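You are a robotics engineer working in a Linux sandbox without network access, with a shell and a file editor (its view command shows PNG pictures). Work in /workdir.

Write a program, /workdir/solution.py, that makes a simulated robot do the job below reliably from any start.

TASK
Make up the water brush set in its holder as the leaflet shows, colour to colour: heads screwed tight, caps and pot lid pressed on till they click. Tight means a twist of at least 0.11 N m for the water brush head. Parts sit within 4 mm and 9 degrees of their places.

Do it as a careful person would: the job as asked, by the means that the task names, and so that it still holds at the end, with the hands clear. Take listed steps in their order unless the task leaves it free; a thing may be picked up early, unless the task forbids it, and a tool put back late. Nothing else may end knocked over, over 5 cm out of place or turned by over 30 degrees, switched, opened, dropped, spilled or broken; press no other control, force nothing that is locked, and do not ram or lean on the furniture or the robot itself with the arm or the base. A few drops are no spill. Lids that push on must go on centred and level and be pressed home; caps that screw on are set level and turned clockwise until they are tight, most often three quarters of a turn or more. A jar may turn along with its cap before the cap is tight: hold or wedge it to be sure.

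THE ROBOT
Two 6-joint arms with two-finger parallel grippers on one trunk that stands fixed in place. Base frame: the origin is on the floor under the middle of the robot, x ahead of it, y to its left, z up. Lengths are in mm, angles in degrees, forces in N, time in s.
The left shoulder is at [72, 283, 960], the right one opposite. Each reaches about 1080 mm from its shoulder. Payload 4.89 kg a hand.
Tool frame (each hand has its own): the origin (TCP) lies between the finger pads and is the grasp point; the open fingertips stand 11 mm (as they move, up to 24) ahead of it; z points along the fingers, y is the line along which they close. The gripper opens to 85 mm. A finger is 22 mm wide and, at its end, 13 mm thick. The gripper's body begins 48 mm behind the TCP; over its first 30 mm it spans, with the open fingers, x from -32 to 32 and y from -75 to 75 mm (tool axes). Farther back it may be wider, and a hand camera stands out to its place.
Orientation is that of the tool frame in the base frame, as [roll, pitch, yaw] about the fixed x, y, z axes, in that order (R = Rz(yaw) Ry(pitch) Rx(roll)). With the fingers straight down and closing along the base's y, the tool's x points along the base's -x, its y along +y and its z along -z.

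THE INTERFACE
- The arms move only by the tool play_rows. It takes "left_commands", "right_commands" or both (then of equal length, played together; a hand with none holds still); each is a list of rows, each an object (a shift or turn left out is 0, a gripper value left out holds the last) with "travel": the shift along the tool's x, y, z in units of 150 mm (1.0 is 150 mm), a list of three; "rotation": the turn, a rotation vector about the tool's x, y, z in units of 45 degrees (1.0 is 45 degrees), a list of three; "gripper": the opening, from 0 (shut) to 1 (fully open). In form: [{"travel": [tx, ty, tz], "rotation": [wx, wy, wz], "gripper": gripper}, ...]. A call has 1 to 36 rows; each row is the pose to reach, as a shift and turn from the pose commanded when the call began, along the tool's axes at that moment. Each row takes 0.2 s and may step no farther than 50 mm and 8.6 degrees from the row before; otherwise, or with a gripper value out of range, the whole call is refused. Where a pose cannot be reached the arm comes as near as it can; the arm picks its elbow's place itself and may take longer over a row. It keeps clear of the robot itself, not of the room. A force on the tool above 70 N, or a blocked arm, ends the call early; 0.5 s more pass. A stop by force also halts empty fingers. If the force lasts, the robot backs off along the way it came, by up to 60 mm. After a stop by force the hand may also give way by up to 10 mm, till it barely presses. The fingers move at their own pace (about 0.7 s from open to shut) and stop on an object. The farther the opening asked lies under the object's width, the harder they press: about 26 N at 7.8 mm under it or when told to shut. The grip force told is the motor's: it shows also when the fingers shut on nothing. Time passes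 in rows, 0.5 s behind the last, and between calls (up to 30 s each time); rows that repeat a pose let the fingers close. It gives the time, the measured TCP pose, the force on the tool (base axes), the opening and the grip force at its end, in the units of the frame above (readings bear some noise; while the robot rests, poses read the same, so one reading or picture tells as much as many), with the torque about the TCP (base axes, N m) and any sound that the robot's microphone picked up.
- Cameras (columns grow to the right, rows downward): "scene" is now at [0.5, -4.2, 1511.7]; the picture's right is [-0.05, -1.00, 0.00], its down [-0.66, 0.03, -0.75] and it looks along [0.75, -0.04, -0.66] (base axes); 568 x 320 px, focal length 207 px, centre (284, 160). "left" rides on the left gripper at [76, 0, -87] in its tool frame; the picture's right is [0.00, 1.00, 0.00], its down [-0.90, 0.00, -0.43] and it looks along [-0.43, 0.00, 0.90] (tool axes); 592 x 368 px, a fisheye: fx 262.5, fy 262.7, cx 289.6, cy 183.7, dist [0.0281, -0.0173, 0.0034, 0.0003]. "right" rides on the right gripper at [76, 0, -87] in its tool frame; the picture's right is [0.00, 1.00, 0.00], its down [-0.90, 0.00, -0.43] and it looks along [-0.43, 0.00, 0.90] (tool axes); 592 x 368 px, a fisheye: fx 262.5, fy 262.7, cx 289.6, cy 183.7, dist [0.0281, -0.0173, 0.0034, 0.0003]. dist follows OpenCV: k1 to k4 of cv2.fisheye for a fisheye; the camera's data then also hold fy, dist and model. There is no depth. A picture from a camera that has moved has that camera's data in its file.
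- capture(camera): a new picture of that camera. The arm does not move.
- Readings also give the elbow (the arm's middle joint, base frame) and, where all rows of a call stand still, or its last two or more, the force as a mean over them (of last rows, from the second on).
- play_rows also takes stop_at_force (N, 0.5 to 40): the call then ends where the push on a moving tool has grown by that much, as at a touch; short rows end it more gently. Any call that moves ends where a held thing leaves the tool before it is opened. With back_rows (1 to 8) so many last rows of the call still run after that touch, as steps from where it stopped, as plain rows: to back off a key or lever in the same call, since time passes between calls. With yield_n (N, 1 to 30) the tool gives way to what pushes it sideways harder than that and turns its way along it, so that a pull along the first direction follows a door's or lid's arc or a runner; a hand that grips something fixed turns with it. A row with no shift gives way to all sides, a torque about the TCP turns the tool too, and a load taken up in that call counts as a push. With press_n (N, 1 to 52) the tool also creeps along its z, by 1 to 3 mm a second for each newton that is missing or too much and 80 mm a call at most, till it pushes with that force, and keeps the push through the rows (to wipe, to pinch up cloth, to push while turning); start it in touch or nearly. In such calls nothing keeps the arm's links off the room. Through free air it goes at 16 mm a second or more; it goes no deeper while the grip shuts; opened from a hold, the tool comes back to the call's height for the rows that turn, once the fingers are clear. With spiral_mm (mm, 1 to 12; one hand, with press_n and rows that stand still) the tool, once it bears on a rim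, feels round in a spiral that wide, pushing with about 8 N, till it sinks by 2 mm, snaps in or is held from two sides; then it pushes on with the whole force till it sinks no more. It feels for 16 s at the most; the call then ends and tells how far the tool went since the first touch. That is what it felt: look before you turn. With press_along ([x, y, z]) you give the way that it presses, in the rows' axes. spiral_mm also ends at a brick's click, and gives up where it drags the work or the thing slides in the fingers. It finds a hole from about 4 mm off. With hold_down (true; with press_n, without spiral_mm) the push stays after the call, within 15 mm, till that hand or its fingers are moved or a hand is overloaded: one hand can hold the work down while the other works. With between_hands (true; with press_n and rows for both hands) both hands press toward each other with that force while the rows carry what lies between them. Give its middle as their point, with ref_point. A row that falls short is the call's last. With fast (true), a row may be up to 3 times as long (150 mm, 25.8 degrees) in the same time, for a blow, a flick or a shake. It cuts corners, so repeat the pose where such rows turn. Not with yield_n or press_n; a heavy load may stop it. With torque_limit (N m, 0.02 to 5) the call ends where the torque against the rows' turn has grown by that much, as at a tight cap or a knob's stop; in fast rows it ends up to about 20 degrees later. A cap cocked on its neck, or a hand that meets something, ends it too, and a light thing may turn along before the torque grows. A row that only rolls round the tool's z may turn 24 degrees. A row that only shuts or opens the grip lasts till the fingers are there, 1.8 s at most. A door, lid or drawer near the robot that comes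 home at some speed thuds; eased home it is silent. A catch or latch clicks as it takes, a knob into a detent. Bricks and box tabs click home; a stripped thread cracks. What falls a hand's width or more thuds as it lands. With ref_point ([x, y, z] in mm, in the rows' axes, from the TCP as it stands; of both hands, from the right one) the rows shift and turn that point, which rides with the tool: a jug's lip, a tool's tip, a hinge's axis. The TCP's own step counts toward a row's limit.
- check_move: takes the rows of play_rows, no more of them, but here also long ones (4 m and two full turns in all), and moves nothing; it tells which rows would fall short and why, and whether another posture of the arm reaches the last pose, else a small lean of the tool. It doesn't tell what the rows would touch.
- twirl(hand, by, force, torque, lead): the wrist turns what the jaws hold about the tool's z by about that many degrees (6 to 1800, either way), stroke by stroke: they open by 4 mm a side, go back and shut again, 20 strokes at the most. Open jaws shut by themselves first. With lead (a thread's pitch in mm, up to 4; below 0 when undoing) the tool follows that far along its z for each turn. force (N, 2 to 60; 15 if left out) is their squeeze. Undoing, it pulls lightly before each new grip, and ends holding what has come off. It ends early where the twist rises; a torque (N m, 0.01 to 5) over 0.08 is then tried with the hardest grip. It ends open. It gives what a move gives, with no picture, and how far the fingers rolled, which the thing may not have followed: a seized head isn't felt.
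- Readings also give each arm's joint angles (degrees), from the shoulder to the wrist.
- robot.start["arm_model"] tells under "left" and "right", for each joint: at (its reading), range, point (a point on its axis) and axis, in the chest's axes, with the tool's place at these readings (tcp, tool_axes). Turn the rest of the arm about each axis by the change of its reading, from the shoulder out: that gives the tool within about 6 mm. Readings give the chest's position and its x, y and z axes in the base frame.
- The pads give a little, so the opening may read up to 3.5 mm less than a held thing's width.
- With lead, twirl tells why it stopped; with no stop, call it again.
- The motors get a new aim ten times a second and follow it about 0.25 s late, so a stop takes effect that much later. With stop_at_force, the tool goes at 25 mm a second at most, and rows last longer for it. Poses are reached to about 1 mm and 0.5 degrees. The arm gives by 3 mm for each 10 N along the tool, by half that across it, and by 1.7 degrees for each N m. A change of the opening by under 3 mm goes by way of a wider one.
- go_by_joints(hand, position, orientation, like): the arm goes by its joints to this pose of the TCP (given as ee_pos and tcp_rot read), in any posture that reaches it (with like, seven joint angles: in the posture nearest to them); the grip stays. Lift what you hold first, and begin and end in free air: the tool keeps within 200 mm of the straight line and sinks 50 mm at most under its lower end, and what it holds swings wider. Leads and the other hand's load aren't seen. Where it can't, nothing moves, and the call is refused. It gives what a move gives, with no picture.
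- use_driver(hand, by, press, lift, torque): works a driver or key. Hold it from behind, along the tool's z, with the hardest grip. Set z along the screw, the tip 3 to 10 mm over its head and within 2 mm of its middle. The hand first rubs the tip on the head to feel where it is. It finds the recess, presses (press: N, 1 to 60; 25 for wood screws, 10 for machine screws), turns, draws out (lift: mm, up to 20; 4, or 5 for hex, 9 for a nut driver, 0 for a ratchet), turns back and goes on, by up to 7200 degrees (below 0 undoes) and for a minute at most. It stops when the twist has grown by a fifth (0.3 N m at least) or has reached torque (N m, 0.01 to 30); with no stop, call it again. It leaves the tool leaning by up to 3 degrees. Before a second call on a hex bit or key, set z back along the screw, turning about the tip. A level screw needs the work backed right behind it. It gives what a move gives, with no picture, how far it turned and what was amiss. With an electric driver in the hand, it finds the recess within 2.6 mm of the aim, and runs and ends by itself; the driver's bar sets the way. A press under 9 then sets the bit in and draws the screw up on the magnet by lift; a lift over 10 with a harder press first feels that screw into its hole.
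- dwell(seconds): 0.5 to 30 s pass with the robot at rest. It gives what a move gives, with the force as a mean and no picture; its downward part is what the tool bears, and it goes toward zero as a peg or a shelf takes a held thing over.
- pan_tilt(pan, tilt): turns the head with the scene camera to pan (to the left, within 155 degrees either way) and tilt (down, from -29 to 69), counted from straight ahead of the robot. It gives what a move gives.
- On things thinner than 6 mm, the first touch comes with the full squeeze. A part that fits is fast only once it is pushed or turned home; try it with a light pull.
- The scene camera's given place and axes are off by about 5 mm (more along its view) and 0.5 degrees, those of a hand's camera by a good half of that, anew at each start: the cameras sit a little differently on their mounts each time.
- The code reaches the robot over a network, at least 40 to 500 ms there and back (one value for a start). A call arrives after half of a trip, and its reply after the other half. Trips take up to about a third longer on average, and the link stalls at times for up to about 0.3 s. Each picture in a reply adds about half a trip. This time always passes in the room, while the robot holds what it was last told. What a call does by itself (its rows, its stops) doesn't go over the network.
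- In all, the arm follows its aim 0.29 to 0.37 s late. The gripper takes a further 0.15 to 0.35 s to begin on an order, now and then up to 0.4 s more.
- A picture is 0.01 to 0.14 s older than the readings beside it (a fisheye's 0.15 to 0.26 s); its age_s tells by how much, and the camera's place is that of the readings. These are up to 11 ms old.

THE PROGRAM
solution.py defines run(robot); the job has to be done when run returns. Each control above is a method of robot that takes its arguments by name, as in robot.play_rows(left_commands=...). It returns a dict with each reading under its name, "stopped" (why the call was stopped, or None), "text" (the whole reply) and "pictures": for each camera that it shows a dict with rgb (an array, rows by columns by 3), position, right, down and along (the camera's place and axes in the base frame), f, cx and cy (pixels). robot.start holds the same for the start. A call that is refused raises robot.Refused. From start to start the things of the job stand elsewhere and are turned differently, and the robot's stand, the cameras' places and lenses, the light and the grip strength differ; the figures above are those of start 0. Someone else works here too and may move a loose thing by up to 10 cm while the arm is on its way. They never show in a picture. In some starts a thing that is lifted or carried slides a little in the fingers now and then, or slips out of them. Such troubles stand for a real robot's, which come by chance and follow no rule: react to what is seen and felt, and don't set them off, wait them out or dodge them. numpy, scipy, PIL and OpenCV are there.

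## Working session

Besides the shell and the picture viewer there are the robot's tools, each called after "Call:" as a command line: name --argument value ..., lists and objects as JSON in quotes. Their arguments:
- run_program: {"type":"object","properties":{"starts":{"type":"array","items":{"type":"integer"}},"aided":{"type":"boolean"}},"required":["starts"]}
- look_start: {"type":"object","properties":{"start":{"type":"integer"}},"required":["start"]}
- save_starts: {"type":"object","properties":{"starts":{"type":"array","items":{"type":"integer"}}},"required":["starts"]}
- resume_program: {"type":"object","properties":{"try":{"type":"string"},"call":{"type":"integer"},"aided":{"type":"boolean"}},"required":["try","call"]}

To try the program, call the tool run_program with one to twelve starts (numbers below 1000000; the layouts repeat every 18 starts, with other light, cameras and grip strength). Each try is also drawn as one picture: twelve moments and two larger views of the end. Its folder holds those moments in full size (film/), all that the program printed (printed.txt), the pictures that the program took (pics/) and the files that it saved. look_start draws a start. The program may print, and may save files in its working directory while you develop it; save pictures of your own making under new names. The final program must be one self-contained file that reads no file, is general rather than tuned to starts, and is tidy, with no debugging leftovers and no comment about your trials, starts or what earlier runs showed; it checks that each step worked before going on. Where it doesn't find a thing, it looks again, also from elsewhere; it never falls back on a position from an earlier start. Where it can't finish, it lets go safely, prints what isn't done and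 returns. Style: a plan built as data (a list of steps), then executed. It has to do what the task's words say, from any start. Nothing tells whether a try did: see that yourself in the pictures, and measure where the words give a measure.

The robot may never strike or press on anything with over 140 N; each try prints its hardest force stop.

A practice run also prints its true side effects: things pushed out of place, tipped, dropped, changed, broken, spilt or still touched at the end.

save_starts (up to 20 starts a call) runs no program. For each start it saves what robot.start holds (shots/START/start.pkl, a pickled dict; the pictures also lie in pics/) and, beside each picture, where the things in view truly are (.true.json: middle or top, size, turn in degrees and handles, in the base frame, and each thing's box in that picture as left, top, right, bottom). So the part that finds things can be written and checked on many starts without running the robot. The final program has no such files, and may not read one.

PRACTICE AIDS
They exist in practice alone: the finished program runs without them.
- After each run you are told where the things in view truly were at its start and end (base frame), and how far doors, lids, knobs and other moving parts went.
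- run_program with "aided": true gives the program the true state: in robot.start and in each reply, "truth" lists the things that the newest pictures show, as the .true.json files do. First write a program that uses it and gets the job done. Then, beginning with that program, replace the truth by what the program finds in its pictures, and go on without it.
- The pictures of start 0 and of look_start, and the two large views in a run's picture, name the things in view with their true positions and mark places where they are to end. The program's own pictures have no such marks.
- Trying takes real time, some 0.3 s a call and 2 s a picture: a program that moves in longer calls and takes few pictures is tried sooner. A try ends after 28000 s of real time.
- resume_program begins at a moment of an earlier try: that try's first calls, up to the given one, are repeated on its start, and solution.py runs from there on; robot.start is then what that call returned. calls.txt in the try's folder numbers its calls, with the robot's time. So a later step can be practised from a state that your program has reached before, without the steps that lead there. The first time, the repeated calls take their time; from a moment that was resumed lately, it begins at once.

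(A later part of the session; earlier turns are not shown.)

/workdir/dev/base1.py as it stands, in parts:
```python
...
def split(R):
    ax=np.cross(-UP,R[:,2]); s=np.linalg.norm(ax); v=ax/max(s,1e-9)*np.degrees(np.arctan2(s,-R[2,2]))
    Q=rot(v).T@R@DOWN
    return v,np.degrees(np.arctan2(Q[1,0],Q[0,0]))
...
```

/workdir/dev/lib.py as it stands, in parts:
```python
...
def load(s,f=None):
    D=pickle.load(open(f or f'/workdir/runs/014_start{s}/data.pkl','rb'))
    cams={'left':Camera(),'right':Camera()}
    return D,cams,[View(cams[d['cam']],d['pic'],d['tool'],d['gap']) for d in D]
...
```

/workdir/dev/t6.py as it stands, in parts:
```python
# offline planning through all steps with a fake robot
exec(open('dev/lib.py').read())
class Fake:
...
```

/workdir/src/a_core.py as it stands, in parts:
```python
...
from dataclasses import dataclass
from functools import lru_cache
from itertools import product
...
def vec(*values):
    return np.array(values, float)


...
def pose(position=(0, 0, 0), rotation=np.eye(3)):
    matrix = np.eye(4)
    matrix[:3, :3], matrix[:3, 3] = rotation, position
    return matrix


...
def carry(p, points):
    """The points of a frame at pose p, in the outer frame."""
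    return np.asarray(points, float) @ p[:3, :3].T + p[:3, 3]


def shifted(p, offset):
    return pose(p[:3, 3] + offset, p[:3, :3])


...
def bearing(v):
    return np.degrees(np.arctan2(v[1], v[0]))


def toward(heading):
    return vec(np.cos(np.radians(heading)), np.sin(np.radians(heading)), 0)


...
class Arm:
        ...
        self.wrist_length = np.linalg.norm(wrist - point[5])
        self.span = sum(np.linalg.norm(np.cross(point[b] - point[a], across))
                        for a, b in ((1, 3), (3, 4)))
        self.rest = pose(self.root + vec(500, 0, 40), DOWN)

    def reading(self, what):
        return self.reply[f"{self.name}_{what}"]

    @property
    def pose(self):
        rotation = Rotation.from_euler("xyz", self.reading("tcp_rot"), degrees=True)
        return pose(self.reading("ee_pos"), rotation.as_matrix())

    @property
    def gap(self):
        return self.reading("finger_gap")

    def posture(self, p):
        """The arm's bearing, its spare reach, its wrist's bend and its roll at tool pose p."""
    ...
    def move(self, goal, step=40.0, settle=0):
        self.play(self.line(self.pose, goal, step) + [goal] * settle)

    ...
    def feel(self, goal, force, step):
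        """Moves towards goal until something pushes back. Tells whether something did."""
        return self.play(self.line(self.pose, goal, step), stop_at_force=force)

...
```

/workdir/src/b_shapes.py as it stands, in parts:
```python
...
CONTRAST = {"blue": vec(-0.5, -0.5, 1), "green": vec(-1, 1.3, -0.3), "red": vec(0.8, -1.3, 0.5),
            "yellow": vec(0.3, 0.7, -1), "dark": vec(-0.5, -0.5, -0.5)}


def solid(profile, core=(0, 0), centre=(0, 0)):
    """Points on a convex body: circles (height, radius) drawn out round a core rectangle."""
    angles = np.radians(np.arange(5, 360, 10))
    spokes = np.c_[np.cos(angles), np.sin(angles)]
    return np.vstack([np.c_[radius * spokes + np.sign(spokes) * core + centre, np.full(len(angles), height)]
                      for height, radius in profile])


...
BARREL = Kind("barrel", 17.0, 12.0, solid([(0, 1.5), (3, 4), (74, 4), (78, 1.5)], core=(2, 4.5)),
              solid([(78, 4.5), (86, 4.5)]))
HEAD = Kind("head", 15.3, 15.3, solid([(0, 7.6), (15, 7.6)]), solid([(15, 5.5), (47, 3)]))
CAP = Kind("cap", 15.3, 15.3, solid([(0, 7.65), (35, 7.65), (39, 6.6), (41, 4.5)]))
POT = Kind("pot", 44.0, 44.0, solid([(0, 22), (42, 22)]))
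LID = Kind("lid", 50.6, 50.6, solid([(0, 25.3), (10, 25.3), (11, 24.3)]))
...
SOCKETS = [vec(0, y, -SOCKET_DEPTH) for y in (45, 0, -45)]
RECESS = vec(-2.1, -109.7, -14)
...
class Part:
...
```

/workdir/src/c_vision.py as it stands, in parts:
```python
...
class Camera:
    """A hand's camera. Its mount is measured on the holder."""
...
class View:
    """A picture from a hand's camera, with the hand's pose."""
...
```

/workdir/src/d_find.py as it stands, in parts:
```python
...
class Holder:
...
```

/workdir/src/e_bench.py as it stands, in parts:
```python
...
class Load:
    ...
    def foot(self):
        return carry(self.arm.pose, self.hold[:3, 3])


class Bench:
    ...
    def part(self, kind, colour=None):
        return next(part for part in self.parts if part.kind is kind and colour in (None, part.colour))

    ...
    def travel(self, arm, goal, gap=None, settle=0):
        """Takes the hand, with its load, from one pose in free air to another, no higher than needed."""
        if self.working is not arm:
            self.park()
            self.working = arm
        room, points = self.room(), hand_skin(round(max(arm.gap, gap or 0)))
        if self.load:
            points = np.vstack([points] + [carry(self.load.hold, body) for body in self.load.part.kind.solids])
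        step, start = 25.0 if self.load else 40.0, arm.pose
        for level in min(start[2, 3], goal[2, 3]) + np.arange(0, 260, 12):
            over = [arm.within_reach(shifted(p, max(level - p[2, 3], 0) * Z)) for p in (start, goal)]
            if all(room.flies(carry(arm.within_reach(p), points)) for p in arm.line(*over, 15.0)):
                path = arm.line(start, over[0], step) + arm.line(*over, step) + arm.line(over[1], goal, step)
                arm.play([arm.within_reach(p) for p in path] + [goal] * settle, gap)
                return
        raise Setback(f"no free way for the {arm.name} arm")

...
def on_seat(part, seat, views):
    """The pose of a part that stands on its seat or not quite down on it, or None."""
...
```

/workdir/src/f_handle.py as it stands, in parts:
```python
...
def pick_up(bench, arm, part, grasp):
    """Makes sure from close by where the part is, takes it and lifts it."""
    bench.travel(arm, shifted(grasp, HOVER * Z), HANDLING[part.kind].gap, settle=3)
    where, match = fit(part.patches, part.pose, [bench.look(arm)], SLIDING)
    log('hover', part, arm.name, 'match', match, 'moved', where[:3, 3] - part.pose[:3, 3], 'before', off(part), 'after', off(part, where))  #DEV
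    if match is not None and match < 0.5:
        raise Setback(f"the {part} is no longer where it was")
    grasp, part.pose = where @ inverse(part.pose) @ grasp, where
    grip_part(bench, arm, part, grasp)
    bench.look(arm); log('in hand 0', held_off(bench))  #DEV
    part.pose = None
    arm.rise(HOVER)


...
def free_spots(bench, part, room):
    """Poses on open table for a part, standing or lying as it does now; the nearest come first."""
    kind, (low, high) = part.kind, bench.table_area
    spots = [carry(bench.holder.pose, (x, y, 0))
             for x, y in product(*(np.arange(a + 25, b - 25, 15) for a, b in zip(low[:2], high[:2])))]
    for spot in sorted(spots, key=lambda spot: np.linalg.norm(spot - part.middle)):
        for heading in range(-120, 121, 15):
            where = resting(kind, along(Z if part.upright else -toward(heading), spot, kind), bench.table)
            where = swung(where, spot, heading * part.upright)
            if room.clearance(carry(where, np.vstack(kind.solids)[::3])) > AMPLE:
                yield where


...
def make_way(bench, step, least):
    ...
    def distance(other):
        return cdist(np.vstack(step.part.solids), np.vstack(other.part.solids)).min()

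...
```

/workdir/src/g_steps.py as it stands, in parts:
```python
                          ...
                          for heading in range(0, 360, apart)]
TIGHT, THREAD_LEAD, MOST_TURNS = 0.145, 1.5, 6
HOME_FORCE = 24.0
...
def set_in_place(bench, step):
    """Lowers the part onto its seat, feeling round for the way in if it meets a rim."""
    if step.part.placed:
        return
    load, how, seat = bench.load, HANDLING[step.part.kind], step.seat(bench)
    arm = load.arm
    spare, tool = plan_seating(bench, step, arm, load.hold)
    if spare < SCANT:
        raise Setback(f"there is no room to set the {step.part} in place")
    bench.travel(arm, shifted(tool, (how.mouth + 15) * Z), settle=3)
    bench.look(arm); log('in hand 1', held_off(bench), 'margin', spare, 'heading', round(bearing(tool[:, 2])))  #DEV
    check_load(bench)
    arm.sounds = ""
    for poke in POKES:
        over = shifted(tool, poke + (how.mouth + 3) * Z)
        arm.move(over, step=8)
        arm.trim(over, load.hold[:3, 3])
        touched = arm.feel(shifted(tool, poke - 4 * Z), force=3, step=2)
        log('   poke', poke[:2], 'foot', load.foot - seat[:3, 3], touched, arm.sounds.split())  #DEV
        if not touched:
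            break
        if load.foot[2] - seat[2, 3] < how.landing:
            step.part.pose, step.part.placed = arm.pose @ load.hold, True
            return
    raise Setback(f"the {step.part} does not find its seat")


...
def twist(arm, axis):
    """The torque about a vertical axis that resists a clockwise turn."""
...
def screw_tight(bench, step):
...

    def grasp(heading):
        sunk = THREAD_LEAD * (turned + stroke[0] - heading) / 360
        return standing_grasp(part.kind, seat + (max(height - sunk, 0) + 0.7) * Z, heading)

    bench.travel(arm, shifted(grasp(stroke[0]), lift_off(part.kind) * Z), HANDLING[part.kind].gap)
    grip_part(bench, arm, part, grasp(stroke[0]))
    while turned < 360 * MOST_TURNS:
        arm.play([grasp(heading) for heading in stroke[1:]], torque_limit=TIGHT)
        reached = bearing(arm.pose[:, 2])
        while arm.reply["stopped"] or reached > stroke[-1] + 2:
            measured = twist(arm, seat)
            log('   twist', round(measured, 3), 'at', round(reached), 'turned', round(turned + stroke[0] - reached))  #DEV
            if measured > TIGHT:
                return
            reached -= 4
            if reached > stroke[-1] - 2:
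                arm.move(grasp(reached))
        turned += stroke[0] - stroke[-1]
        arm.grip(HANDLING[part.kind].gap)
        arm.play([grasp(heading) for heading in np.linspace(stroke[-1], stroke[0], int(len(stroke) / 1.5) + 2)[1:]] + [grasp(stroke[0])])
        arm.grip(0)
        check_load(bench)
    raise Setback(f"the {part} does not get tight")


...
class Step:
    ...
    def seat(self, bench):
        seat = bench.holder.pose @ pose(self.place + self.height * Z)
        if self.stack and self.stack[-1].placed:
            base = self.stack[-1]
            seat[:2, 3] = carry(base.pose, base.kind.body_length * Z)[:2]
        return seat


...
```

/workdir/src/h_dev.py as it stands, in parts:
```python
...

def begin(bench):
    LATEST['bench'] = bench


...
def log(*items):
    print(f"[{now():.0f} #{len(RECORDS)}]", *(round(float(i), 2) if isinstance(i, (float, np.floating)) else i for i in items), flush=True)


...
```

Call:
run_program --starts '[0,9]' --aided true

```text
start 0: the program ran to its end; ended at 1266 s after 594 calls; force stops 0; side effects: none; picture: runs/015_start0/film.png
truly, at the start (base frame, mm): water brush barrel middle [785.0, 82.0, 746.0], turned -86.0 degrees; water brush barrel middle [764.0, 39.0, 746.0], turned -90.0 degrees; water brush barrel middle [744.0, 125.0, 746.0], turned -85.0 degrees; water pot middle [748.0, -245.0, 761.0], turned 0.0 degrees; water brush head middle [796.0, -96.0, 771.0], turned -117.0 degrees; water brush cap middle [703.0, 83.0, 760.0], turned -149.0 degrees; water brush head middle [761.0, -139.0, 763.0], turned -145.0 degrees; water brush cap middle [825.0, 137.0, 760.0], turned -136.0 degrees; water brush head middle [821.0, 189.0, 762.0], turned 118.0 degrees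; water brush cap middle [837.0, 36.0, 760.0], turned 121.0 degrees; water pot lid middle [846.0, -197.0, 746.0], turned -129.0 degrees; thin brush middle [812.0, 349.0, 755.0], turned -90.0 degrees; thick brush middle [812.0, 376.0, 757.0], turned -90.0 degrees; thin brush middle [812.0, 320.0, 755.0], turned -90.0 degrees; thick brush middle [812.0, 289.0, 757.0], turned -90.0 degrees; notched board middle [797.0, 305.0, 748.0], turned -90.0 degrees
truly, at the end (base frame, mm): water brush barrel middle [891.0, 25.0, 791.0], turned -95.0 degrees; water brush barrel middle [891.0, -20.0, 791.0], turned -94.0 degrees; water brush barrel middle [891.0, -65.0, 791.0], turned -93.0 degrees; water pot middle [890.0, -130.0, 783.0], turned 23.0 degrees; water brush head middle [891.0, 25.0, 850.0], turned -172.0 degrees; water brush cap middle [891.0, 25.0, 863.0], turned -149.0 degrees; water brush head middle [891.0, -20.0, 850.0], turned -51.0 degrees; water brush cap middle [891.0, -20.0, 863.0], turned -137.0 degrees; water brush head middle [891.0, -65.0, 849.0], turned -136.0 degrees; water brush cap middle [891.0, -65.0, 863.0], turned 122.0 degrees; water pot lid middle [890.0, -130.0, 802.0], turned -137.0 degrees; thick brush middle [812.0, 376.0, 757.0], turned -90.0 degrees; thin brush middle [812.0, 349.0, 755.0], turned -90.0 degrees; thin brush middle [812.0, 320.0, 755.0], turned -90.0 degrees; notched board middle [797.0, 305.0, 748.0], turned -90.0 degrees; thick brush middle [812.0, 289.0, 757.0], turned -90.0 degrees
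   on_seat red cap 4 [-0.4  0.3  0.3] [ 0.1 -0.1] 0.75
[1196 #80]    on_seat red cap 8 [-0.6  0.3  0.4] [ 0.1 -0.1] 0.75
[1196 #80] let go red cap <off [ 1.5 -0.5  1.6] tilt 0/0 z [843.0, 884.0]> <off [-0.5 -0.1  0.8] tilt 0/0 z [843.0, 884.0]> seat <off [ 0.1 -0.4  0.4] tilt 0/0 z [843.0, 884.0]>
[1196 #80] DONE red cap
[1196 #80] fetch white pot 9.0 right 0
[1205 #81] hover white pot right match 0.71 moved [ 0.2 -0.1 -0. ] before <off [-0.2  0.2  0.4] tilt 0/0 z [740.0, 782.0]> after <off [-0.1  0.1  0.4] tilt 0/0 z [740.0, 782.0]>
[1211 #81] gripped white pot right 43.1 25.7
[1211 #82] in hand 0 <off [-0.1  0.4  0.4] tilt 0/0 z [740.0, 782.0]>
[1217 #83] in hand 1 <off [-0.4  0.2 -0.2] tilt 0/0 z [790.0, 833.0]> margin 9.0 heading 20
[1225 #83]    poke [0. 0.] foot [ 0.1  0.1 -0.1] True []
[1229 #84]    on_seat white pot 0 [ 0.8  0.1 -0.2] [0.7 0.4] 0.82
[1229 #84]    on_seat white pot 4 [ 0.6  0.1 -0. ] [0.7 0.4] 0.81
[1229 #84]    on_seat white pot 8 [ 0.4 -0.   0.2] [0.8 0.4] 0.8
[1229 #84] let go white pot <off [-1.5 -0.8  0.3] tilt 0/0 z [762.0, 804.0]> <off [-0.5 -0.7  0.2] tilt 1/0 z [762.0, 804.0]> seat <off [-1.6 -0.9  0.4] tilt 0/0 z [762.0, 804.0]>
[1229 #84] DONE white pot
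[1229 #84] fetch yellow lid 9.0 right 30
[1232 #85] hover yellow lid right match 0.88 moved [0.1 0.  0. ] before <off [-0.4  0.1 -0.1] tilt 0/0 z [740.0, 751.0]> after <off [-0.3  0.2 -0.1] tilt 0/0 z [740.0, 751.0]>
[1240 #85] gripped yellow lid right 50.7 25.9
[1240 #86] in hand 0 <off [-0.2 -0.  -0. ] tilt 0/0 z [740.0, 751.0]>
[1245 #87] in hand 1 <off [0.2 0.1 0.4] tilt 0/0 z [819.0, 831.0]> margin 9.0 heading 20
[1252 #87]    poke [0. 0.] foot [-0.   0.3  1.5] True []
[1253 #87]    press [-0.   0.3  1.4] [-0.7, -0.6, 1.8] []
[1254 #87]    press [0.1 0.3 1.2] [-0.5, -0.6, 5.5] []
[1255 #87]    press [0.2 0.3 1.1] [-0.6, 0.1, 7.9] []
[1256 #87]    press [0.4 0.3 1. ] [-1.6, -0.7, 10.6] []
[1257 #87]    press [0.  0.  0.1] [-2.2, -2.2, 11.9] ['snap']
[1258 #87]    press [0.1 0.2 0.1] [-3.4, -3.2, 14.1] ['snap']
[1262 #88]    on_seat yellow lid 0 [-0.3 -0.2  0.8] [ 0.1 -0.1] 0.85
[1262 #88]    on_seat yellow lid 4 [-0.4 -0.2  0.9] [ 0.1 -0.1] 0.86
[1262 #88]    on_seat yellow lid 8 [-0.5 -0.3  1. ] [ 0.2 -0.1] 0.86
[1262 #88] let go yellow lid <off [-0.3  0.8  1.3] tilt 0/0 z [796.0, 807.0]> <off [-0.7  0.2  0.9] tilt 0/0 z [796.0, 807.0]> seat <off [-0.3  0.5 -0.1] tilt 0/0 z [796.0, 807.0]>
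[1262 #88] DONE yellow lid
[1266 #88] finished
The water brush set is made up.

start 9: the program ran to its end; ended at 1697 s after 679 calls; force stops 0; side effects: none; picture: runs/015_start9/film.png
truly, at the start (base frame, mm): water brush barrel middle [733.0, 78.0, 746.0], turned -91.0 degrees; water brush barrel middle [732.0, 34.0, 746.0], turned -88.0 degrees; water brush barrel middle [863.0, 107.0, 746.0], turned -96.0 degrees; water pot middle [718.0, -198.0, 761.0], turned 104.0 degrees; water brush head middle [857.0, -275.0, 763.0], turned -177.0 degrees; water brush cap middle [733.0, 110.0, 748.0], turned -148.0 degrees; water brush head middle [741.0, 168.0, 763.0], turned 59.0 degrees; water brush cap middle [780.0, -210.0, 760.0], turned -125.0 degrees; water brush head middle [831.0, -145.0, 762.0], turned -102.0 degrees; water brush cap middle [694.0, -21.0, 748.0], turned 88.0 degrees; water pot lid middle [834.0, -208.0, 746.0], turned -70.0 degrees; thin brush middle [812.0, 233.0, 755.0], turned -90.0 degrees; thick brush middle [812.0, 260.0, 757.0], turned -90.0 degrees; thick brush middle [812.0, 289.0, 757.0], turned -90.0 degrees; peg board middle [752.0, -64.0, 747.0], turned -95.0 degrees; notched board middle [797.0, 305.0, 748.0], turned -90.0 degrees
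truly, at the end (base frame, mm): water brush barrel middle [891.0, 25.0, 791.0], turned -94.0 degrees; water brush barrel middle [891.0, -20.0, 791.0], turned -93.0 degrees; water brush barrel middle [891.0, -65.0, 791.0], turned -95.0 degrees; water brush head middle [891.0, 25.0, 850.0], turned 159.0 degrees; water brush cap middle [891.0, 25.0, 863.0], turned 23.0 degrees; water brush head middle [891.0, -20.0, 850.0], turned 57.0 degrees; water brush cap middle [891.0, -20.0, 863.0], turned -126.0 degrees; water brush head middle [891.0, -65.0, 849.0], turned -88.0 degrees; water pot lid middle [889.0, -130.0, 802.0], turned -57.0 degrees; brass knob middle [722.0, 485.0, 750.0], turned -90.0 degrees; thick brush middle [812.0, 376.0, 757.0], turned -90.0 degrees; thin brush middle [812.0, 349.0, 755.0], turned -90.0 degrees; thin brush middle [812.0, 320.0, 755.0], turned -90.0 degrees; notched board middle [797.0, 305.0, 748.0], turned -90.0 degrees; thick brush middle [812.0, 289.0, 757.0], turned -90.0 degrees; spacer sleeve middle [782.0, 595.0, 760.0], turned -90.0 degrees
d cap 8 [-0.1 -0.1  2.8] [ 0.  -0.1] 0.62
[1607 #93] let go red cap <off [-0.5  0.1  1.1] tilt 0/0 z [843.0, 884.0]> <off [-0.   0.1  0.3] tilt 0/0 z [843.0, 884.0]> seat <off [ 0.1  0.3 -0.3] tilt 0/0 z [843.0, 884.0]>
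[1607 #93] DONE red cap
[1607 #93] fetch white pot 9.0 right 0
[1612 #94] hover white pot right match 0.77 moved [ 0.4  0.1 -0. ] before <off [-0.4  0.  -0.3] tilt 0/0 z [740.0, 782.0]> after <off [-0.   0.1 -0.3] tilt 0/0 z [740.0, 782.0]>
[1624 #94] gripped white pot right 42.8 38.4
[1624 #95] in hand 0 <off [-0.   0.1 -0.2] tilt 0/0 z [740.0, 782.0]>
[1631 #96] in hand 1 <off [-0.2  0.  -0. ] tilt 0/0 z [791.0, 834.0]> margin 9.0 heading 20
[1636 #96]    poke [0. 0.] foot [0.9 0.8 9.8] True []
[1642 #96]    poke [0.9 0. ] foot [ 1.2 -0.   0.1] True []
[1646 #97]    on_seat white pot 0 [ 0.5 -0.  -0.6] [0.4 0.3] 0.85
[1646 #97]    on_seat white pot 4 [ 0.3 -0.1 -0.4] [0.4 0.3] 0.84
[1646 #97]    on_seat white pot 8 [ 0.1 -0.1 -0.2] [0.5 0.3] 0.83
[1646 #97] let go white pot <off [ 0.6  0.2 -0.2] tilt 0/0 z [762.0, 804.0]> <off [ 0.1  0.3 -0.9] tilt 0/0 z [762.0, 804.0]> seat <off [-0.6  0.2 -0.3] tilt 0/0 z [762.0, 804.0]>
[1646 #97] DONE white pot
[1646 #97] fetch yellow lid 9.0 right 10
[1650 #98] hover yellow lid right match 0.88 moved [ 0.  -0.2  0. ] before <off [-0.1  0.4 -0.8] tilt 0/0 z [740.0, 751.0]> after <off [-0.   0.2 -0.8] tilt 0/0 z [740.0, 751.0]>
[1662 #98] gripped yellow lid right 50.9 39.1
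[1662 #99] in hand 0 <off [-0.1 -0.4 -0.4] tilt 0/0 z [740.0, 751.0]>
[1669 #100] in hand 1 <off [-0.4 -0.2 -0.2] tilt 1/0 z [819.0, 831.0]> margin 9.0 heading 20
[1679 #100]    poke [0. 0.] foot [-0.3 -0.3  1.8] True []
[1680 #100]    press [-0.3 -0.3  1.8] [-0.7, 0.0, 2.2] []
[1682 #100]    press [-0.5 -0.3  1.6] [0.4, 0.3, 5.5] []
[1683 #100]    press [-0.2 -0.2  1.5] [0.2, 0.2, 6.9] []
[1685 #100]    press [ 0.3 -0.1  1.3] [-0.7, 0.0, 9.3] []
[1686 #100]    press [ 0.2 -0.2  0.4] [0.9, -1.1, 10.7] ['snap']
[1688 #100]    press [0.4 0.  0.3] [0.0, -0.4, 13.1] ['snap']
[1692 #101]    on_seat yellow lid 0 [-0.5 -0.   0.8] [-0.1 -0. ] 0.88
[1692 #101]    on_seat yellow lid 4 [-0.6 -0.   0.9] [-0.  0.] 0.88
[1692 #101]    on_seat yellow lid 8 [-0.7 -0.1  1.1] [ 0.1 -0. ] 0.87
[1692 #101] let go yellow lid <off [-0.2  0.1  1. ] tilt 0/0 z [796.0, 807.0]> <off [-0.3  0.3  0. ] tilt 0/0 z [796.0, 807.0]> seat <off [ 0.2  0.4 -0.8] tilt 0/0 z [796.0, 807.0]>
[1692 #101] DONE yellow lid
[1697 #101] finished
The water brush set is made up.
```

```bash
cd /workdir; ls runs/015_start0 runs/015_start0/pics | head -14; cat > dev/brief.py <<'E'
import sys,re,glob
pat=sys.argv[1]; keys=sys.argv[2] if len(sys.argv)>2 else 'SETBACK|poke|twist|in hand 1'
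for f in sorted(glob.glob(f'/workdir/runs/{pat}/printed.txt')):
    print('=====',f.split('/')[-2])
    for l in open(f):
        if re.search(keys,l): print(l.rstrip()[:170])
E
python dev/brief.py '015_*' 'SETBACK|poke|twist|in hand 1|stroke' | cut -c1-130
```

```text
runs/015_start0:
calls.txt
film
film.png
pics
printed.txt
records.pkl
solution.py

runs/015_start0/pics:
000_left.json
000_left.png
000_right.json
000_right.png
===== 015_start0
[116 #14] SETBACK the green barrel came down on something
[223 #28] in hand 1 <off [ 0.1 -0.1  0.8] tilt 0/1 z [789.0, 876.0]> margin 9.0 heading 0
[232 #28]    poke [0. 0.] foot [ 0.6 -0.1  3.1] True []
[239 #28]    poke [0.9 0. ] foot [ 1.  -1.  25.7] True []
[245 #28]    poke [0.5 0.8] foot [ 1.   0.4 25.1] True []
[254 #28]    poke [-0.4  0.8] foot [-0.6  0.6  0.9] True []
[308 #34] in hand 1 <off [-0.3  0.3  0.8] tilt 0/0 z [791.0, 877.0]> margin 8.5 heading 0
[318 #34]    poke [0. 0.] foot [-0.5  0.4  0.4] True []
[374 #40] in hand 1 <off [ 0.  -0.3  0.5] tilt 0/0 z [790.0, 876.0]> margin 9.0 heading 0
[384 #40]    poke [0. 0.] foot [ 0.7 -0.7  0.6] True []
[414 #44] in hand 1 <off [0.5 0.3 0.7] tilt 0/1 z [849.0, 896.0]> margin 9.0 heading 0
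[419 #44]    poke [0. 0.] foot [ 0.1 -0.5  4. ] True []
[423 #45] stroke right 70 -20
[573 #45]    twist 0.08 at 49 turned 1101
[580 #45]    twist 0.16 at 45 turned 1105
[604 #49] in hand 1 <off [0.  0.7 0.3] tilt 0/0 z [848.0, 895.0]> margin 9.0 heading -20
[607 #49]    poke [0. 0.] foot [ 0.7 -0.3  4.5] True []
[610 #50] stroke left -10 -100
[766 #50]    twist 0.04 at -41 turned 1111
[774 #50]    twist 0.13 at -45 turned 1115
[781 #50]    twist 0.15 at -49 turned 1119
[785 #51] SETBACK the blue head is not on its seat
[851 #62] stroke left -10 -100
[877 #62]    twist 0.08 at -23 turned 13
[884 #62]    twist 0.2 at -27 turned 17
[909 #66] in hand 1 <off [-0.  -0.1  1.4] tilt 0/1 z [849.0, 895.0]> margin 9.0 heading 20
[915 #66]    poke [0. 0.] foot [ 1.  -0.7  4.5] True []
[919 #67] stroke right 105 10
[1073 #67]    twist 0.03 at 26 turned 1124
[1080 #67]    twist 0.15 at 22 turned 1128
[1108 #71] in hand 1 <off [1.2 0.5 1.3] tilt 0/0 z [887.0, 928.0]> margin 9.0 heading 0
[1115 #71]    poke [0. 0.] foot [-0.6  0.5  1.5] True []
[1142 #75] in hand 1 <off [-0.3 -0.4  0.3] tilt 0/0 z [889.0, 930.0]> margin 9.0 heading 0
[1152 #75]    poke [0. 0.] foot [ 0.8 -1.   1.5] True []
[1179 #79] in hand 1 <off [ 0.1 -0.4 -0. ] tilt 0/0 z [889.0, 930.0]> margin 9.0 heading 0
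[1185 #79]    poke [0. 0.] foot [ 1.5 -0.1  1.2] True []
[1217 #83] in hand 1 <off [-0.4  0.2 -0.2] tilt 0/0 z [790.0, 833.0]> margin 9.0 heading 20
[1225 #83]    poke [0. 0.] foot [ 0.1  0.1 -0.1] True []
[1245 #87] in hand 1 <off [0.2 0.1 0.4] tilt 0/0 z [819.0, 831.0]> margin 9.0 heading 20
[1252 #87]    poke [0. 0.] foot [-0.   0.3  1.5] True []
===== 015_start9
[163 #17] in hand 1 <off [ 0.7 -0.   0.8] tilt 0/0 z [791.0, 877.0]> margin 9.0 heading 0
[175 #17]    poke [0. 0.] foot [0.1 0.7 0.8] True []
[243 #23] in hand 1 <off [0.3 0.3 1.1] tilt 0/0 z [791.0, 877.0]> margin 8.5 heading 0
[255 #23]    poke [0. 0.] foot [0.5 0.4 0.3] True []
[324 #29] in hand 1 <off [ 0.5  0.8 -0.5] tilt 0/1 z [791.0, 877.0]> margin 9.0 heading 0
[335 #29]    poke [0. 0.] foot [ 0.2 -0.  12.5] True []
[344 #29]    poke [0.9 0. ] foot [ 1.2  0.9 24.3] True []
[355 #29]    poke [0.5 0.8] foot [0.2 0.7 0.3] True []
[384 #33] in hand 1 <off [ 0.4  0.2 -1.8] tilt 0/0 z [850.0, 897.0]> margin 9.0 heading 0
[394 #33]    poke [0. 0.] foot [-0.4 -0.4  3.1] True []
[398 #34] stroke right 70 -20
[582 #34]    twist 0.09 at 38 turned 1112
[592 #34]    twist 0.18 at 34 turned 1116
[597 #35] SETBACK the green head is not on its seat
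[670 #46] stroke right 70 -20
[708 #46]    twist 0.02 at 62 turned 8
[718 #46]    twist 0.14 at 58 turned 12
[728 #46]    twist 0.19 at 54 turned 16
[755 #50] in hand 1 <off [ 0.4  0.1 -0.3] tilt 0/1 z [849.0, 897.0]> margin 9.0 heading -20
[765 #50]    poke [0. 0.] foot [-0.6 -0.2  4.1] True []
[770 #51] stroke left -10 -100
[954 #51]    twist 0.04 at -44 turned 1114
[964 #51]    twist 0.13 at -48 turned 1118
[974 #51]    twist 0.18 at -52 turned 1122
[979 #52] SETBACK the blue head is not on its seat
[1055 #63] stroke left -10 -100
[1087 #63]    twist 0.08 at -17 turned 7
[1097 #63]    twist 0.19 at -21 turned 11
[1127 #67] in hand 1 <off [ 0.4 -0.3  0.2] tilt 0/0 z [847.0, 892.0]> margin 9.0 heading 20
[1136 #67]    poke [0. 0.] foot [-0.7 -0.5  4.1] True []
[1141 #68] stroke right 105 10
[1308 #68]    twist 0.1 at 42 turned 1108
[1318 #68]    twist 0.17 at 38 turned 1112
[1323 #69] SETBACK the red head is not on its seat
[1396 #80] stroke right 105 10
[1435 #80]    twist 0.07 at 98 turned 7
[1445 #80]    twist 0.24 at 94 turned 11
[1471 #84] in hand 1 <off [ 0.1 -0.2 -0.7] tilt 0/0 z [888.0, 929.0]> margin 9.0 heading 0
[1479 #84]    poke [0. 0.] foot [-0.4  0.3  0.9] True []
[1525 #88] in hand 1 <off [ 0.5  0.5 -0.4] tilt 0/1 z [888.0, 930.0]> margin 9.0 heading 0
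[1537 #88]    poke [0. 0.] foot [-0.5  0.3  0.8] True []
[1580 #92] in hand 1 <off [-0.2  0.2  0.1] tilt 0/1 z [888.0, 929.0]> margin 9.0 heading 0
[1593 #92]    poke [0. 0.] foot [-0.6 -0.1  1.4] True []
[1631 #96] in hand 1 <off [-0.2  0.  -0. ] tilt 0/0 z [791.0, 834.0]> margin 9.0 heading 20
[1636 #96]    poke [0. 0.] foot [0.9 0.8 9.8] True []
[1642 #96]    poke [0.9 0. ] foot [ 1.2 -0.   0.1] True []
[1669 #100] in hand 1 <off [-0.4 -0.2 -0.2] tilt 1/0 z [819.0, 831.0]> margin 9.0 heading 20
[1679 #100]    poke [0. 0.] foot [-0.3 -0.3  1.8] True []
```

View /workdir/runs/015_start9/film.png

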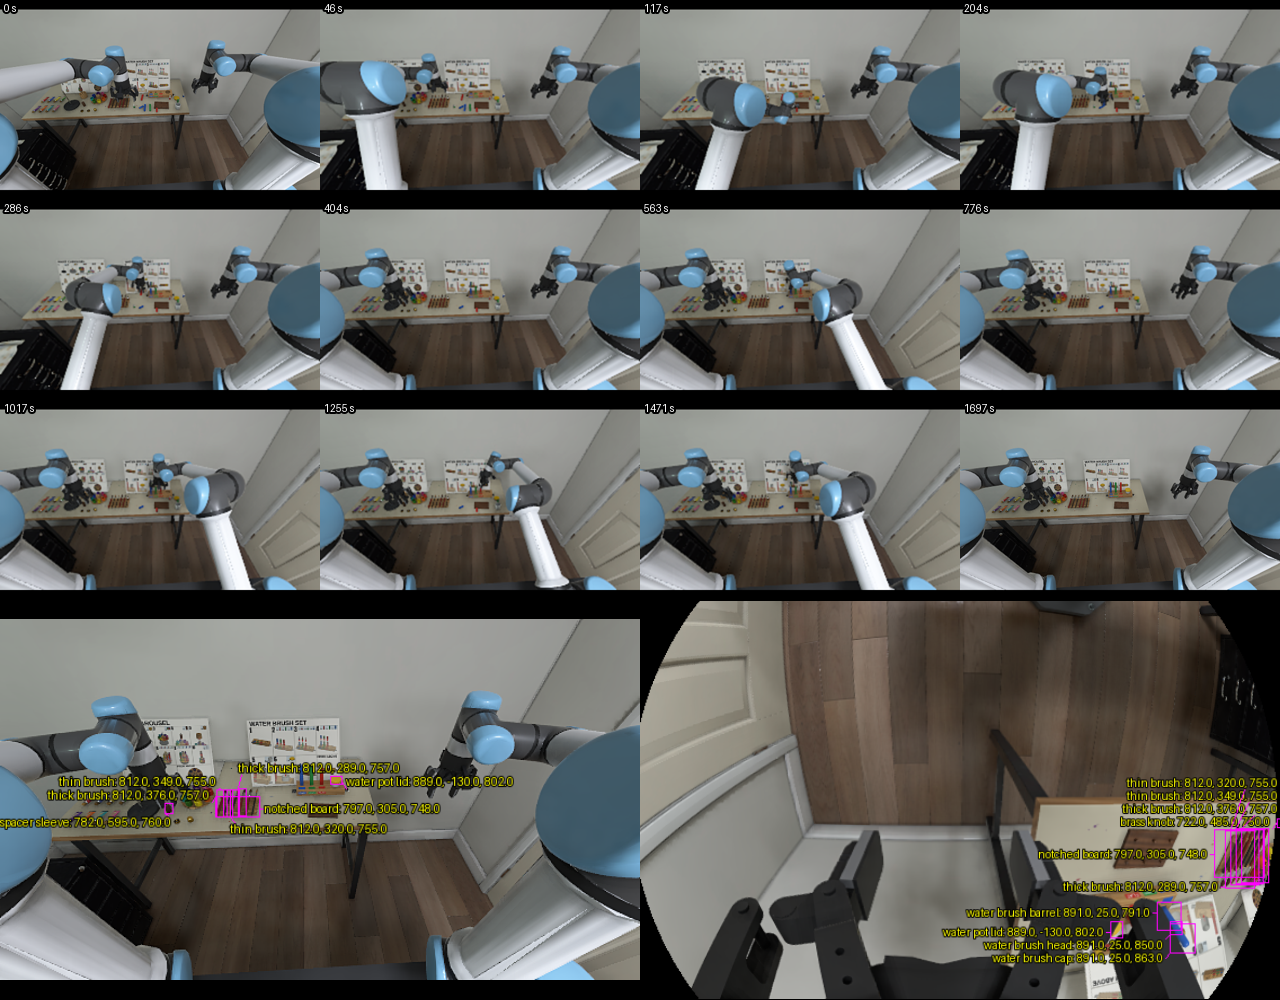

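```bash
cd /workdir && sed -n 12,22p runs/015_start0/printed.txt | cut -c1-200; grep -h -E "on_seat .* head|let go .* head" runs/015_start9/printed.txt | cut -c1-150 | head -24; ls runs/015_start9/pics | grep png | sed -n '1,8p;36,40p' | tr '\n' ' '; grep -h hover runs/015_start*/printed.txt | awk '{print $4,$5,$8,$10,$11,$12,$13}' | tr '\n' ';'
```

```text
[63 #12] fetch green barrel -inf None None
[63 #12] shift green barrel left margin 6.5 9.0 from [760.2  39.2 746.4] to [720.6 133.3 746.4] -75
[97 #13] hover green barrel left match 0.94 moved [ 0.3 -0.2 -0. ] before <off [0.2 0.2 0.4] tilt 90/90 z [740.0, 752.0]> after <off [0.5 0.1 0.4] tilt 90/90 z [740.0, 752.0]>
[102 #13] gripped green barrel left 17.3 25.5
[102 #14] in hand 0 <off [ 0.5 -0.5  0.6] tilt 90/90 z [740.0, 752.0]>
[113 #14] put down green barrel height 12.14
Setback: the green barrel came down on something.
[116 #14] SETBACK the green barrel came down on something
[181 #25]    on_seat green barrel 0 [-0.5  0.2 -0.2] [ 0.1 -0.2] 0.0
[181 #25]    on_seat green barrel 4 [-0.9  0.2  1.3] [ 0.2 -0.2] 0.0
[181 #25]    on_seat green barrel 8 [-0.3  0.3  5.2] [0.1 0. ] 0.0
[398 #34]    on_seat green head 0.0 [ 0.3 -0.4  3.8] [-0.   0.1] 0.62
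[398 #34]    on_seat green head 4.0 [ 0.1 -0.4  4.4] [0. 0.] 0.61
[398 #34]    on_seat green head 8.0 [-0.2 -0.4  5. ] [0. 0.] 0.6
[398 #34] let go green head <off [-0.6  0.1 -1.2] tilt 0/0 z [831.0, 878.0]> <off [ 0.1 -0.  -0.5] tilt 0/0 z [831.0, 878.0]> seat <off [-0.2  0.3 -4.
[597 #35]    on_seat green head 0.0 [ 0.1 -0.2  0.4] [ 0. -0.] 0.43
[597 #35]    on_seat green head 4.0 [-0.  -0.2  1.3] [ 0.  -0.1] 0.44
[597 #35]    on_seat green head 8.0 [ 0.1 -0.3  6.4] [0. 0.] 0.16
[597 #35] let go green head <off [ 0.1 -0.   3.5] tilt 0/0 z [826.0, 873.0]> None seat <off [-0.2  0.3 -0.3] tilt 0/0 z [826.0, 873.0]>
[670 #46]    on_seat green head 0.0 [ 0.1 -0.4 -1. ] [0.1 0.1] 0.46
[670 #46]    on_seat green head 4.0 [ 0.  -0.4 -0.9] [0.1 0.1] 0.47
[670 #46]    on_seat green head 8.0 [ 0.1 -0.4  0.2] [0.1 0.1] 0.48
[732 #47]    on_seat green head 0.0 [-0.1 -0.1  0.1] [ 0.1 -0.1] 0.47
[732 #47]    on_seat green head 4.0 [-0.1 -0.2  0.8] [ 0.1 -0.1] 0.47
[732 #47]    on_seat green head 8.0 [-0.1 -0.3  5.4] [ 0. -0.] 0.23
[732 #47] let go green head <off [-0.1 -0.  -0.1] tilt 0/0 z [826.0, 873.0]> <off [-0.2  0.2 -0.2] tilt 0/0 z [826.0, 873.0]> seat <off [-0.2  0.3 -0.
[770 #51]    on_seat blue head 0.0 [0.2 0.1 4.1] [0.  0.1] 0.54
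[770 #51]    on_seat blue head 4.0 [0.  0.2 4.8] [0.  0.1] 0.55
[770 #51]    on_seat blue head 8.0 [-0.1  0.3  5.3] [0.  0.1] 0.54
[770 #51] let go blue head <off [-1.  -1.  -0.2] tilt 0/0 z [831.0, 878.0]> <off [-0.3 -0.5  0.4] tilt 0/0 z [831.0, 878.0]> seat <off [-0.3 -0.7 -4.3
[979 #52]    on_seat blue head 0.0 [-0.3 -0.1  1. ] [ 0. -0.] 0.35
[979 #52]    on_seat blue head 4.0 [-0.4 -0.1  2.4] [0. 0.] 0.36
[979 #52]    on_seat blue head 8.0 [-0.4  0.1  2.4] [0. 0.] 0.33
[979 #52] let go blue head <off [-0.3  0.5  4.4] tilt 0/0 z [826.0, 873.0]> None seat <off [-0.3  0.3 -0.3] tilt 0/0 z [826.0, 873.0]>
[1055 #63]    on_seat blue head 0.0 [ 0.2 -0.5 -1. ] [ 0.2 -0.1] 0.47
000_left.png 000_right.png 000_scene.png 005_right.png 007_right.png 010_right.png 013_right.png 016_right.png 179_left.png 188_left.png 269_right.png 273_right.png 275_right.png green barrel 0.94 [ 0.3 -0.2 -0.;green barrel 0.93 [-0.1 0.6 -0. ];blue barrel 0.93 [ 0.7 -0. -0.;blue barrel 0.91 [ 0. 1.9 -0.;red barrel 0.9 [ 0.2 0.1 -0.;red barrel 0.91 [ 0. 0.3 -0.;green head 0.58 [ 0.2 -1. 0.;blue head 0.74 [-0. -0. 0.] before;red head 0.73 [-0.6 -0.1 0. ];green cap 0.95 [ 0.2 -0.1 0.;blue cap 0.96 [-0. 0.1 0. ];red cap 0.85 [0.2 0.1 0. ];white pot 0.71 [ 0.2 -0.1 -0.;yellow lid 0.88 [0.1 0. 0. ];green barrel 0.78 [-0.6 -0. -0. ];green barrel 0.87 [-0.9 -0.1 -0. ];blue barrel 0.85 [-0.1 -0. -0. ];blue barrel 0.94 [ 0.6 0.2 -0.;red barrel 0.86 [-0.5 0.1 -0. ];red barrel 0.91 [-0.5 0.3 0. ];green head 0.73 [ 0.3 -0. 0.;blue head 0.71 [ 0.1 0.2 -0.;red head 0.67 [-0. -0.1 0. ];green cap 0.71 [ 0.3 -0.3 -0.;blue cap 0.88 [ 0.8 -0.1 0.;red cap 0.79 [ 0.6 -0.6 0.;white pot 0.77 [ 0.4 0.1 -0.;yellow lid 0.88 [ 0. -0.2 0.;
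```

```bash
cd /workdir && python - <<'E'
p='src/b_shapes.py'; s=open(p).read()
s=s.replace('''    @property
    def body_length(self):
''','''    @cached_property
    def skin(self):
        """Points all along the surface."""
        rings = np.vstack(self.solids).reshape(-1, len(SPOKES), 3)[:, ::3]
        return np.vstack([np.linspace(a, b, int((b - a)[0, 2] / 4) + 2).reshape(-1, 3) for a, b in zip(rings, rings[1:])])

    @property
    def body_length(self):
''')
s=s.replace('''    angles = np.radians(np.arange(5, 360, 10))
    spokes = np.c_[np.cos(angles), np.sin(angles)]
    return np.vstack([np.c_[radius * spokes + np.sign(spokes) * core + centre, np.full(len(angles), height)]
''','''    return np.vstack([np.c_[radius * SPOKES + np.sign(SPOKES) * core + centre, np.full(len(SPOKES), height)]
''')
s=s.replace('''"dark": vec(-0.5, -0.5, -0.5)}
''','''"dark": vec(-0.5, -0.5, -0.5)}
SPOKES = np.array([toward(heading)[:2] for heading in range(5, 360, 10)])
''')
open(p,'w').write(s)
p='src/a_core.py'; s=open(p).read()
s=s.replace("from functools import lru_cache","from functools import cached_property, lru_cache")
open(p,'w').write(s)
p='src/e_bench.py'; s=open(p).read()
s=s.replace("points = np.vstack([points] + [carry(self.load.hold, body) for body in self.load.part.kind.solids])","points = np.vstack([points, carry(self.load.hold, self.load.part.kind.skin)])")
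open(p,'w').write(s)
p='src/f_handle.py'; s=open(p).read()
s=s.replace("carry(where, np.vstack(kind.solids)[::3])","carry(where, kind.skin)")
s=s.replace("cdist(np.vstack(step.part.solids), np.vstack(other.part.solids)).min()","cdist(*(carry(part.pose, part.kind.skin) for part in (step.part, other.part))).min()")
s=s.replace("match < 0.5:","match < 0.4:")
open(p,'w').write(s)
p='src/g_steps.py'; s=open(p).read()
s=s.replace('''        touched = arm.feel(shifted(tool, poke - 4 * Z), force=3, step=2)
''','''        touched = arm.feel(shifted(tool, poke - 4 * Z), force=3, step=2)
        if touched and how.landing < load.foot[2] - seat[2, 3] < how.mouth - 6:
            log('   rubs at', load.foot - seat[:3, 3])  #DEV
            touched = arm.feel(shifted(tool, poke - 4 * Z), force=8, step=2)
''')
s=s.replace("torque_limit=TIGHT)","torque_limit=0.12)")
s=s.replace('''        reached = bearing(arm.pose[:, 2])
        while arm.reply["stopped"] or reached > stroke[-1] + 2:
            measured = twist(arm, seat)
            log('   twist', round(measured, 3), 'at', round(reached), 'turned', round(turned + stroke[0] - reached))  #DEV
            if measured > TIGHT:
                return
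            reached -= 4
            if reached > stroke[-1] - 2:
                arm.move(grasp(reached))
''','''        heading, twists = bearing(arm.pose[:, 2]), [0, 0]
        while heading > stroke[-1] + 2:
            twists.append(twist(arm, seat))
            log('   twist', f"{twists[-1]:.3f}", 'at', round(heading), 'turned', round(turned + stroke[0] - heading), arm.sounds.split())  #DEV
            if twists[-1] > TIGHT + 0.035 or np.mean(twists[-3:]) > TIGHT + 0.02:
                return
            heading -= np.clip(30 * (TIGHT + 0.055 - twists[-1]), 1.5, 4)
            arm.move(grasp(heading))
''')
s=s.replace("TIGHT, THREAD_LEAD, MOST_TURNS = 0.145, 1.5, 6","TIGHT, THREAD_LEAD, MOST_TURNS = 0.11, 1.5, 6")
open(p,'w').write(s)
p='src/h_dev.py'; s=open(p).read()
s=s.replace("for i in items), flush=True)","for i in items), file=LOGFILE, flush=True)")
s=s.replace("def begin(bench):\n","LOGFILE = None\n\n\ndef begin(bench):\n    global LOGFILE\n    LOGFILE = open('log.txt', 'w')\n")
open(p,'w').write(s)
E
sed -i 's/printed.txt/log.txt/' dev/brief.py; for d in runs/015_*; do cp $d/printed.txt $d/log.txt; done
cat >> dev/lib.py <<'E'
K={k.name:k for k in (BARREL,HEAD,CAP,POT,LID)}
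class Rec:
    def __init__(s,run):
        s.dir=f'/workdir/runs/{run}'; s.R=pickle.load(open(s.dir+'/records.pkl','rb'))
        s.files=sorted((f for f in glob.glob(s.dir+'/pics/*.png') if not f.split('/')[-1].startswith('000_')),key=lambda f:int(f.split('/')[-1].split('_')[0]))
        s.cams={}
        for r in s.R: s.cams.setdefault(r['cam'],Camera()).mount=r['mount']
        s.holder=Holder(*s.R[-1]['holder']); s.log=open(s.dir+'/log.txt').read().splitlines()
    def rgb(s,i): return np.array(Image.open(s.files[i]).convert('RGB'))
    def view(s,i):
        r=s.R[i]; return View(s.cams[r['cam']],dict(r['pic'],rgb=s.rgb(i)),r['tool'],r['gap'])
    def events(s,key):
        import re
        for l in s.log:
            m=re.match(r'\[\d+ #(\d+)\]\s+'+key+r'(.*)',l)
            if m: yield int(m[1])-1,m[2].split()
    def parts(s,i): return [Part(K[k],c,p,pl) for k,c,p,pl in s.R[i]['parts']]
E
cat > dev/t8.py <<'E'
exec(open('dev/lib.py').read())
def log(*a): out.append(a)
NEXT={'barrel':(HEAD,78.5),'head':(CAP,94.5),'pot':(LID,34)}; H={'barrel':0,'head':78.5,'cap':94.5,'pot':0,'lid':34}
res={}
for run in sys.argv[1:]:
    R=Rec(run)
    def test(tag,kind,col,h,views):
        global out; out=[]
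        place=RECESS if kind in(POT,LID) else SOCKETS[R.holder.colours.index(col)]
        on_seat(Part(kind,col),R.holder.pose@pose(place+h*Z),views)
        b=max(out,key=lambda a:a[-1] or 0); res.setdefault((kind.name,tag),[]).append(f"{b[-1] or 0:.2f}/{b[3][2]:.0f}")
    for i,w in R.events('let go'):
        v=[R.view(i)]; test('pos',K[w[1]],w[0],H[w[1]],v)
        if w[1] in NEXT: test('neg',NEXT[w[1]][0],'yellow' if w[1]=='pot' else w[0],NEXT[w[1]][1],v)
    seen=set(i for i,w in R.events('found'))
    for i in seen:
        V=[R.view(j) for j in range(i-10,i+1)]
        for p in R.parts(i): test('survey pos' if p.placed else 'survey neg',p.kind,p.colour,H[p.kind.name],V)
for k in sorted(res): print(k,' '.join(sorted(res[k])))
E
python dev/t8.py 015_start0 015_start9
```

```text
('barrel', 'pos') 0.73/-1 0.76/-1 0.76/-1 0.76/-1 0.77/-1 0.82/-2
('barrel', 'survey neg') 0.00/-0 0.00/-1 0.00/-1 0.00/-1 0.00/-1 0.00/-2 0.00/-2 0.00/2 0.00/3
('barrel', 'survey pos') 0.66/-1 0.66/-1 0.66/-1 0.69/-1 0.69/-1 0.71/-1 0.71/-1 0.72/-1 0.72/-1 0.74/-1 0.74/-1 0.74/-1
('cap', 'neg') 0.00/-0 0.00/-2 0.00/-2 0.00/-2 0.00/-2 0.00/-4 0.00/-5 0.00/-8 0.00/-9 0.02/-1 0.04/-2 0.05/-2 0.08/-3 0.11/-7 0.13/-2 0.18/-0
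('cap', 'pos') 0.74/1 0.75/0 0.76/1 0.77/1 0.78/1 0.81/1
('cap', 'survey neg') 0.00/-0 0.00/-0 0.00/-0 0.00/-1 0.00/-1 0.00/-1 0.00/-1 0.00/-3 0.00/-4 0.00/0 0.00/1 0.00/11 0.00/11 0.00/12 0.00/3 0.00/4 0.00/6 0.01/-3 0.02/-6 0.03/-6 0.04/-7
('head', 'neg') 0.00/-1 0.00/-1 0.00/0 0.00/1 0.03/-3 0.13/5
('head', 'pos') 0.36/2 0.44/2 0.45/1 0.47/0 0.48/1 0.48/1 0.48/1 0.49/0 0.51/1 0.51/2 0.55/4 0.55/5 0.55/6 0.56/5 0.61/5 0.61/5
('head', 'survey neg') 0.00/-2 0.00/0 0.00/1 0.00/10 0.00/5 0.00/5 0.01/2 0.01/3 0.01/3 0.19/-8 0.19/-9 0.25/-13 0.38/-16
('head', 'survey pos') 0.46/-1 0.47/-1 0.47/-1 0.47/-1 0.48/0 0.49/-1 0.49/-1 0.49/-1
('lid', 'neg') 0.00/-0 0.00/-0
('lid', 'pos') 0.87/1 0.87/1
('lid', 'survey neg') 0.00/-3 0.00/-3 0.00/-3 0.00/-5 0.00/-8 0.00/10 0.00/12
('pot', 'pos') 0.82/-0 0.85/-1
('pot', 'survey neg') 0.09/0 0.10/-2 0.10/0 0.11/0 0.11/3 0.13/-0 0.15/-0
```

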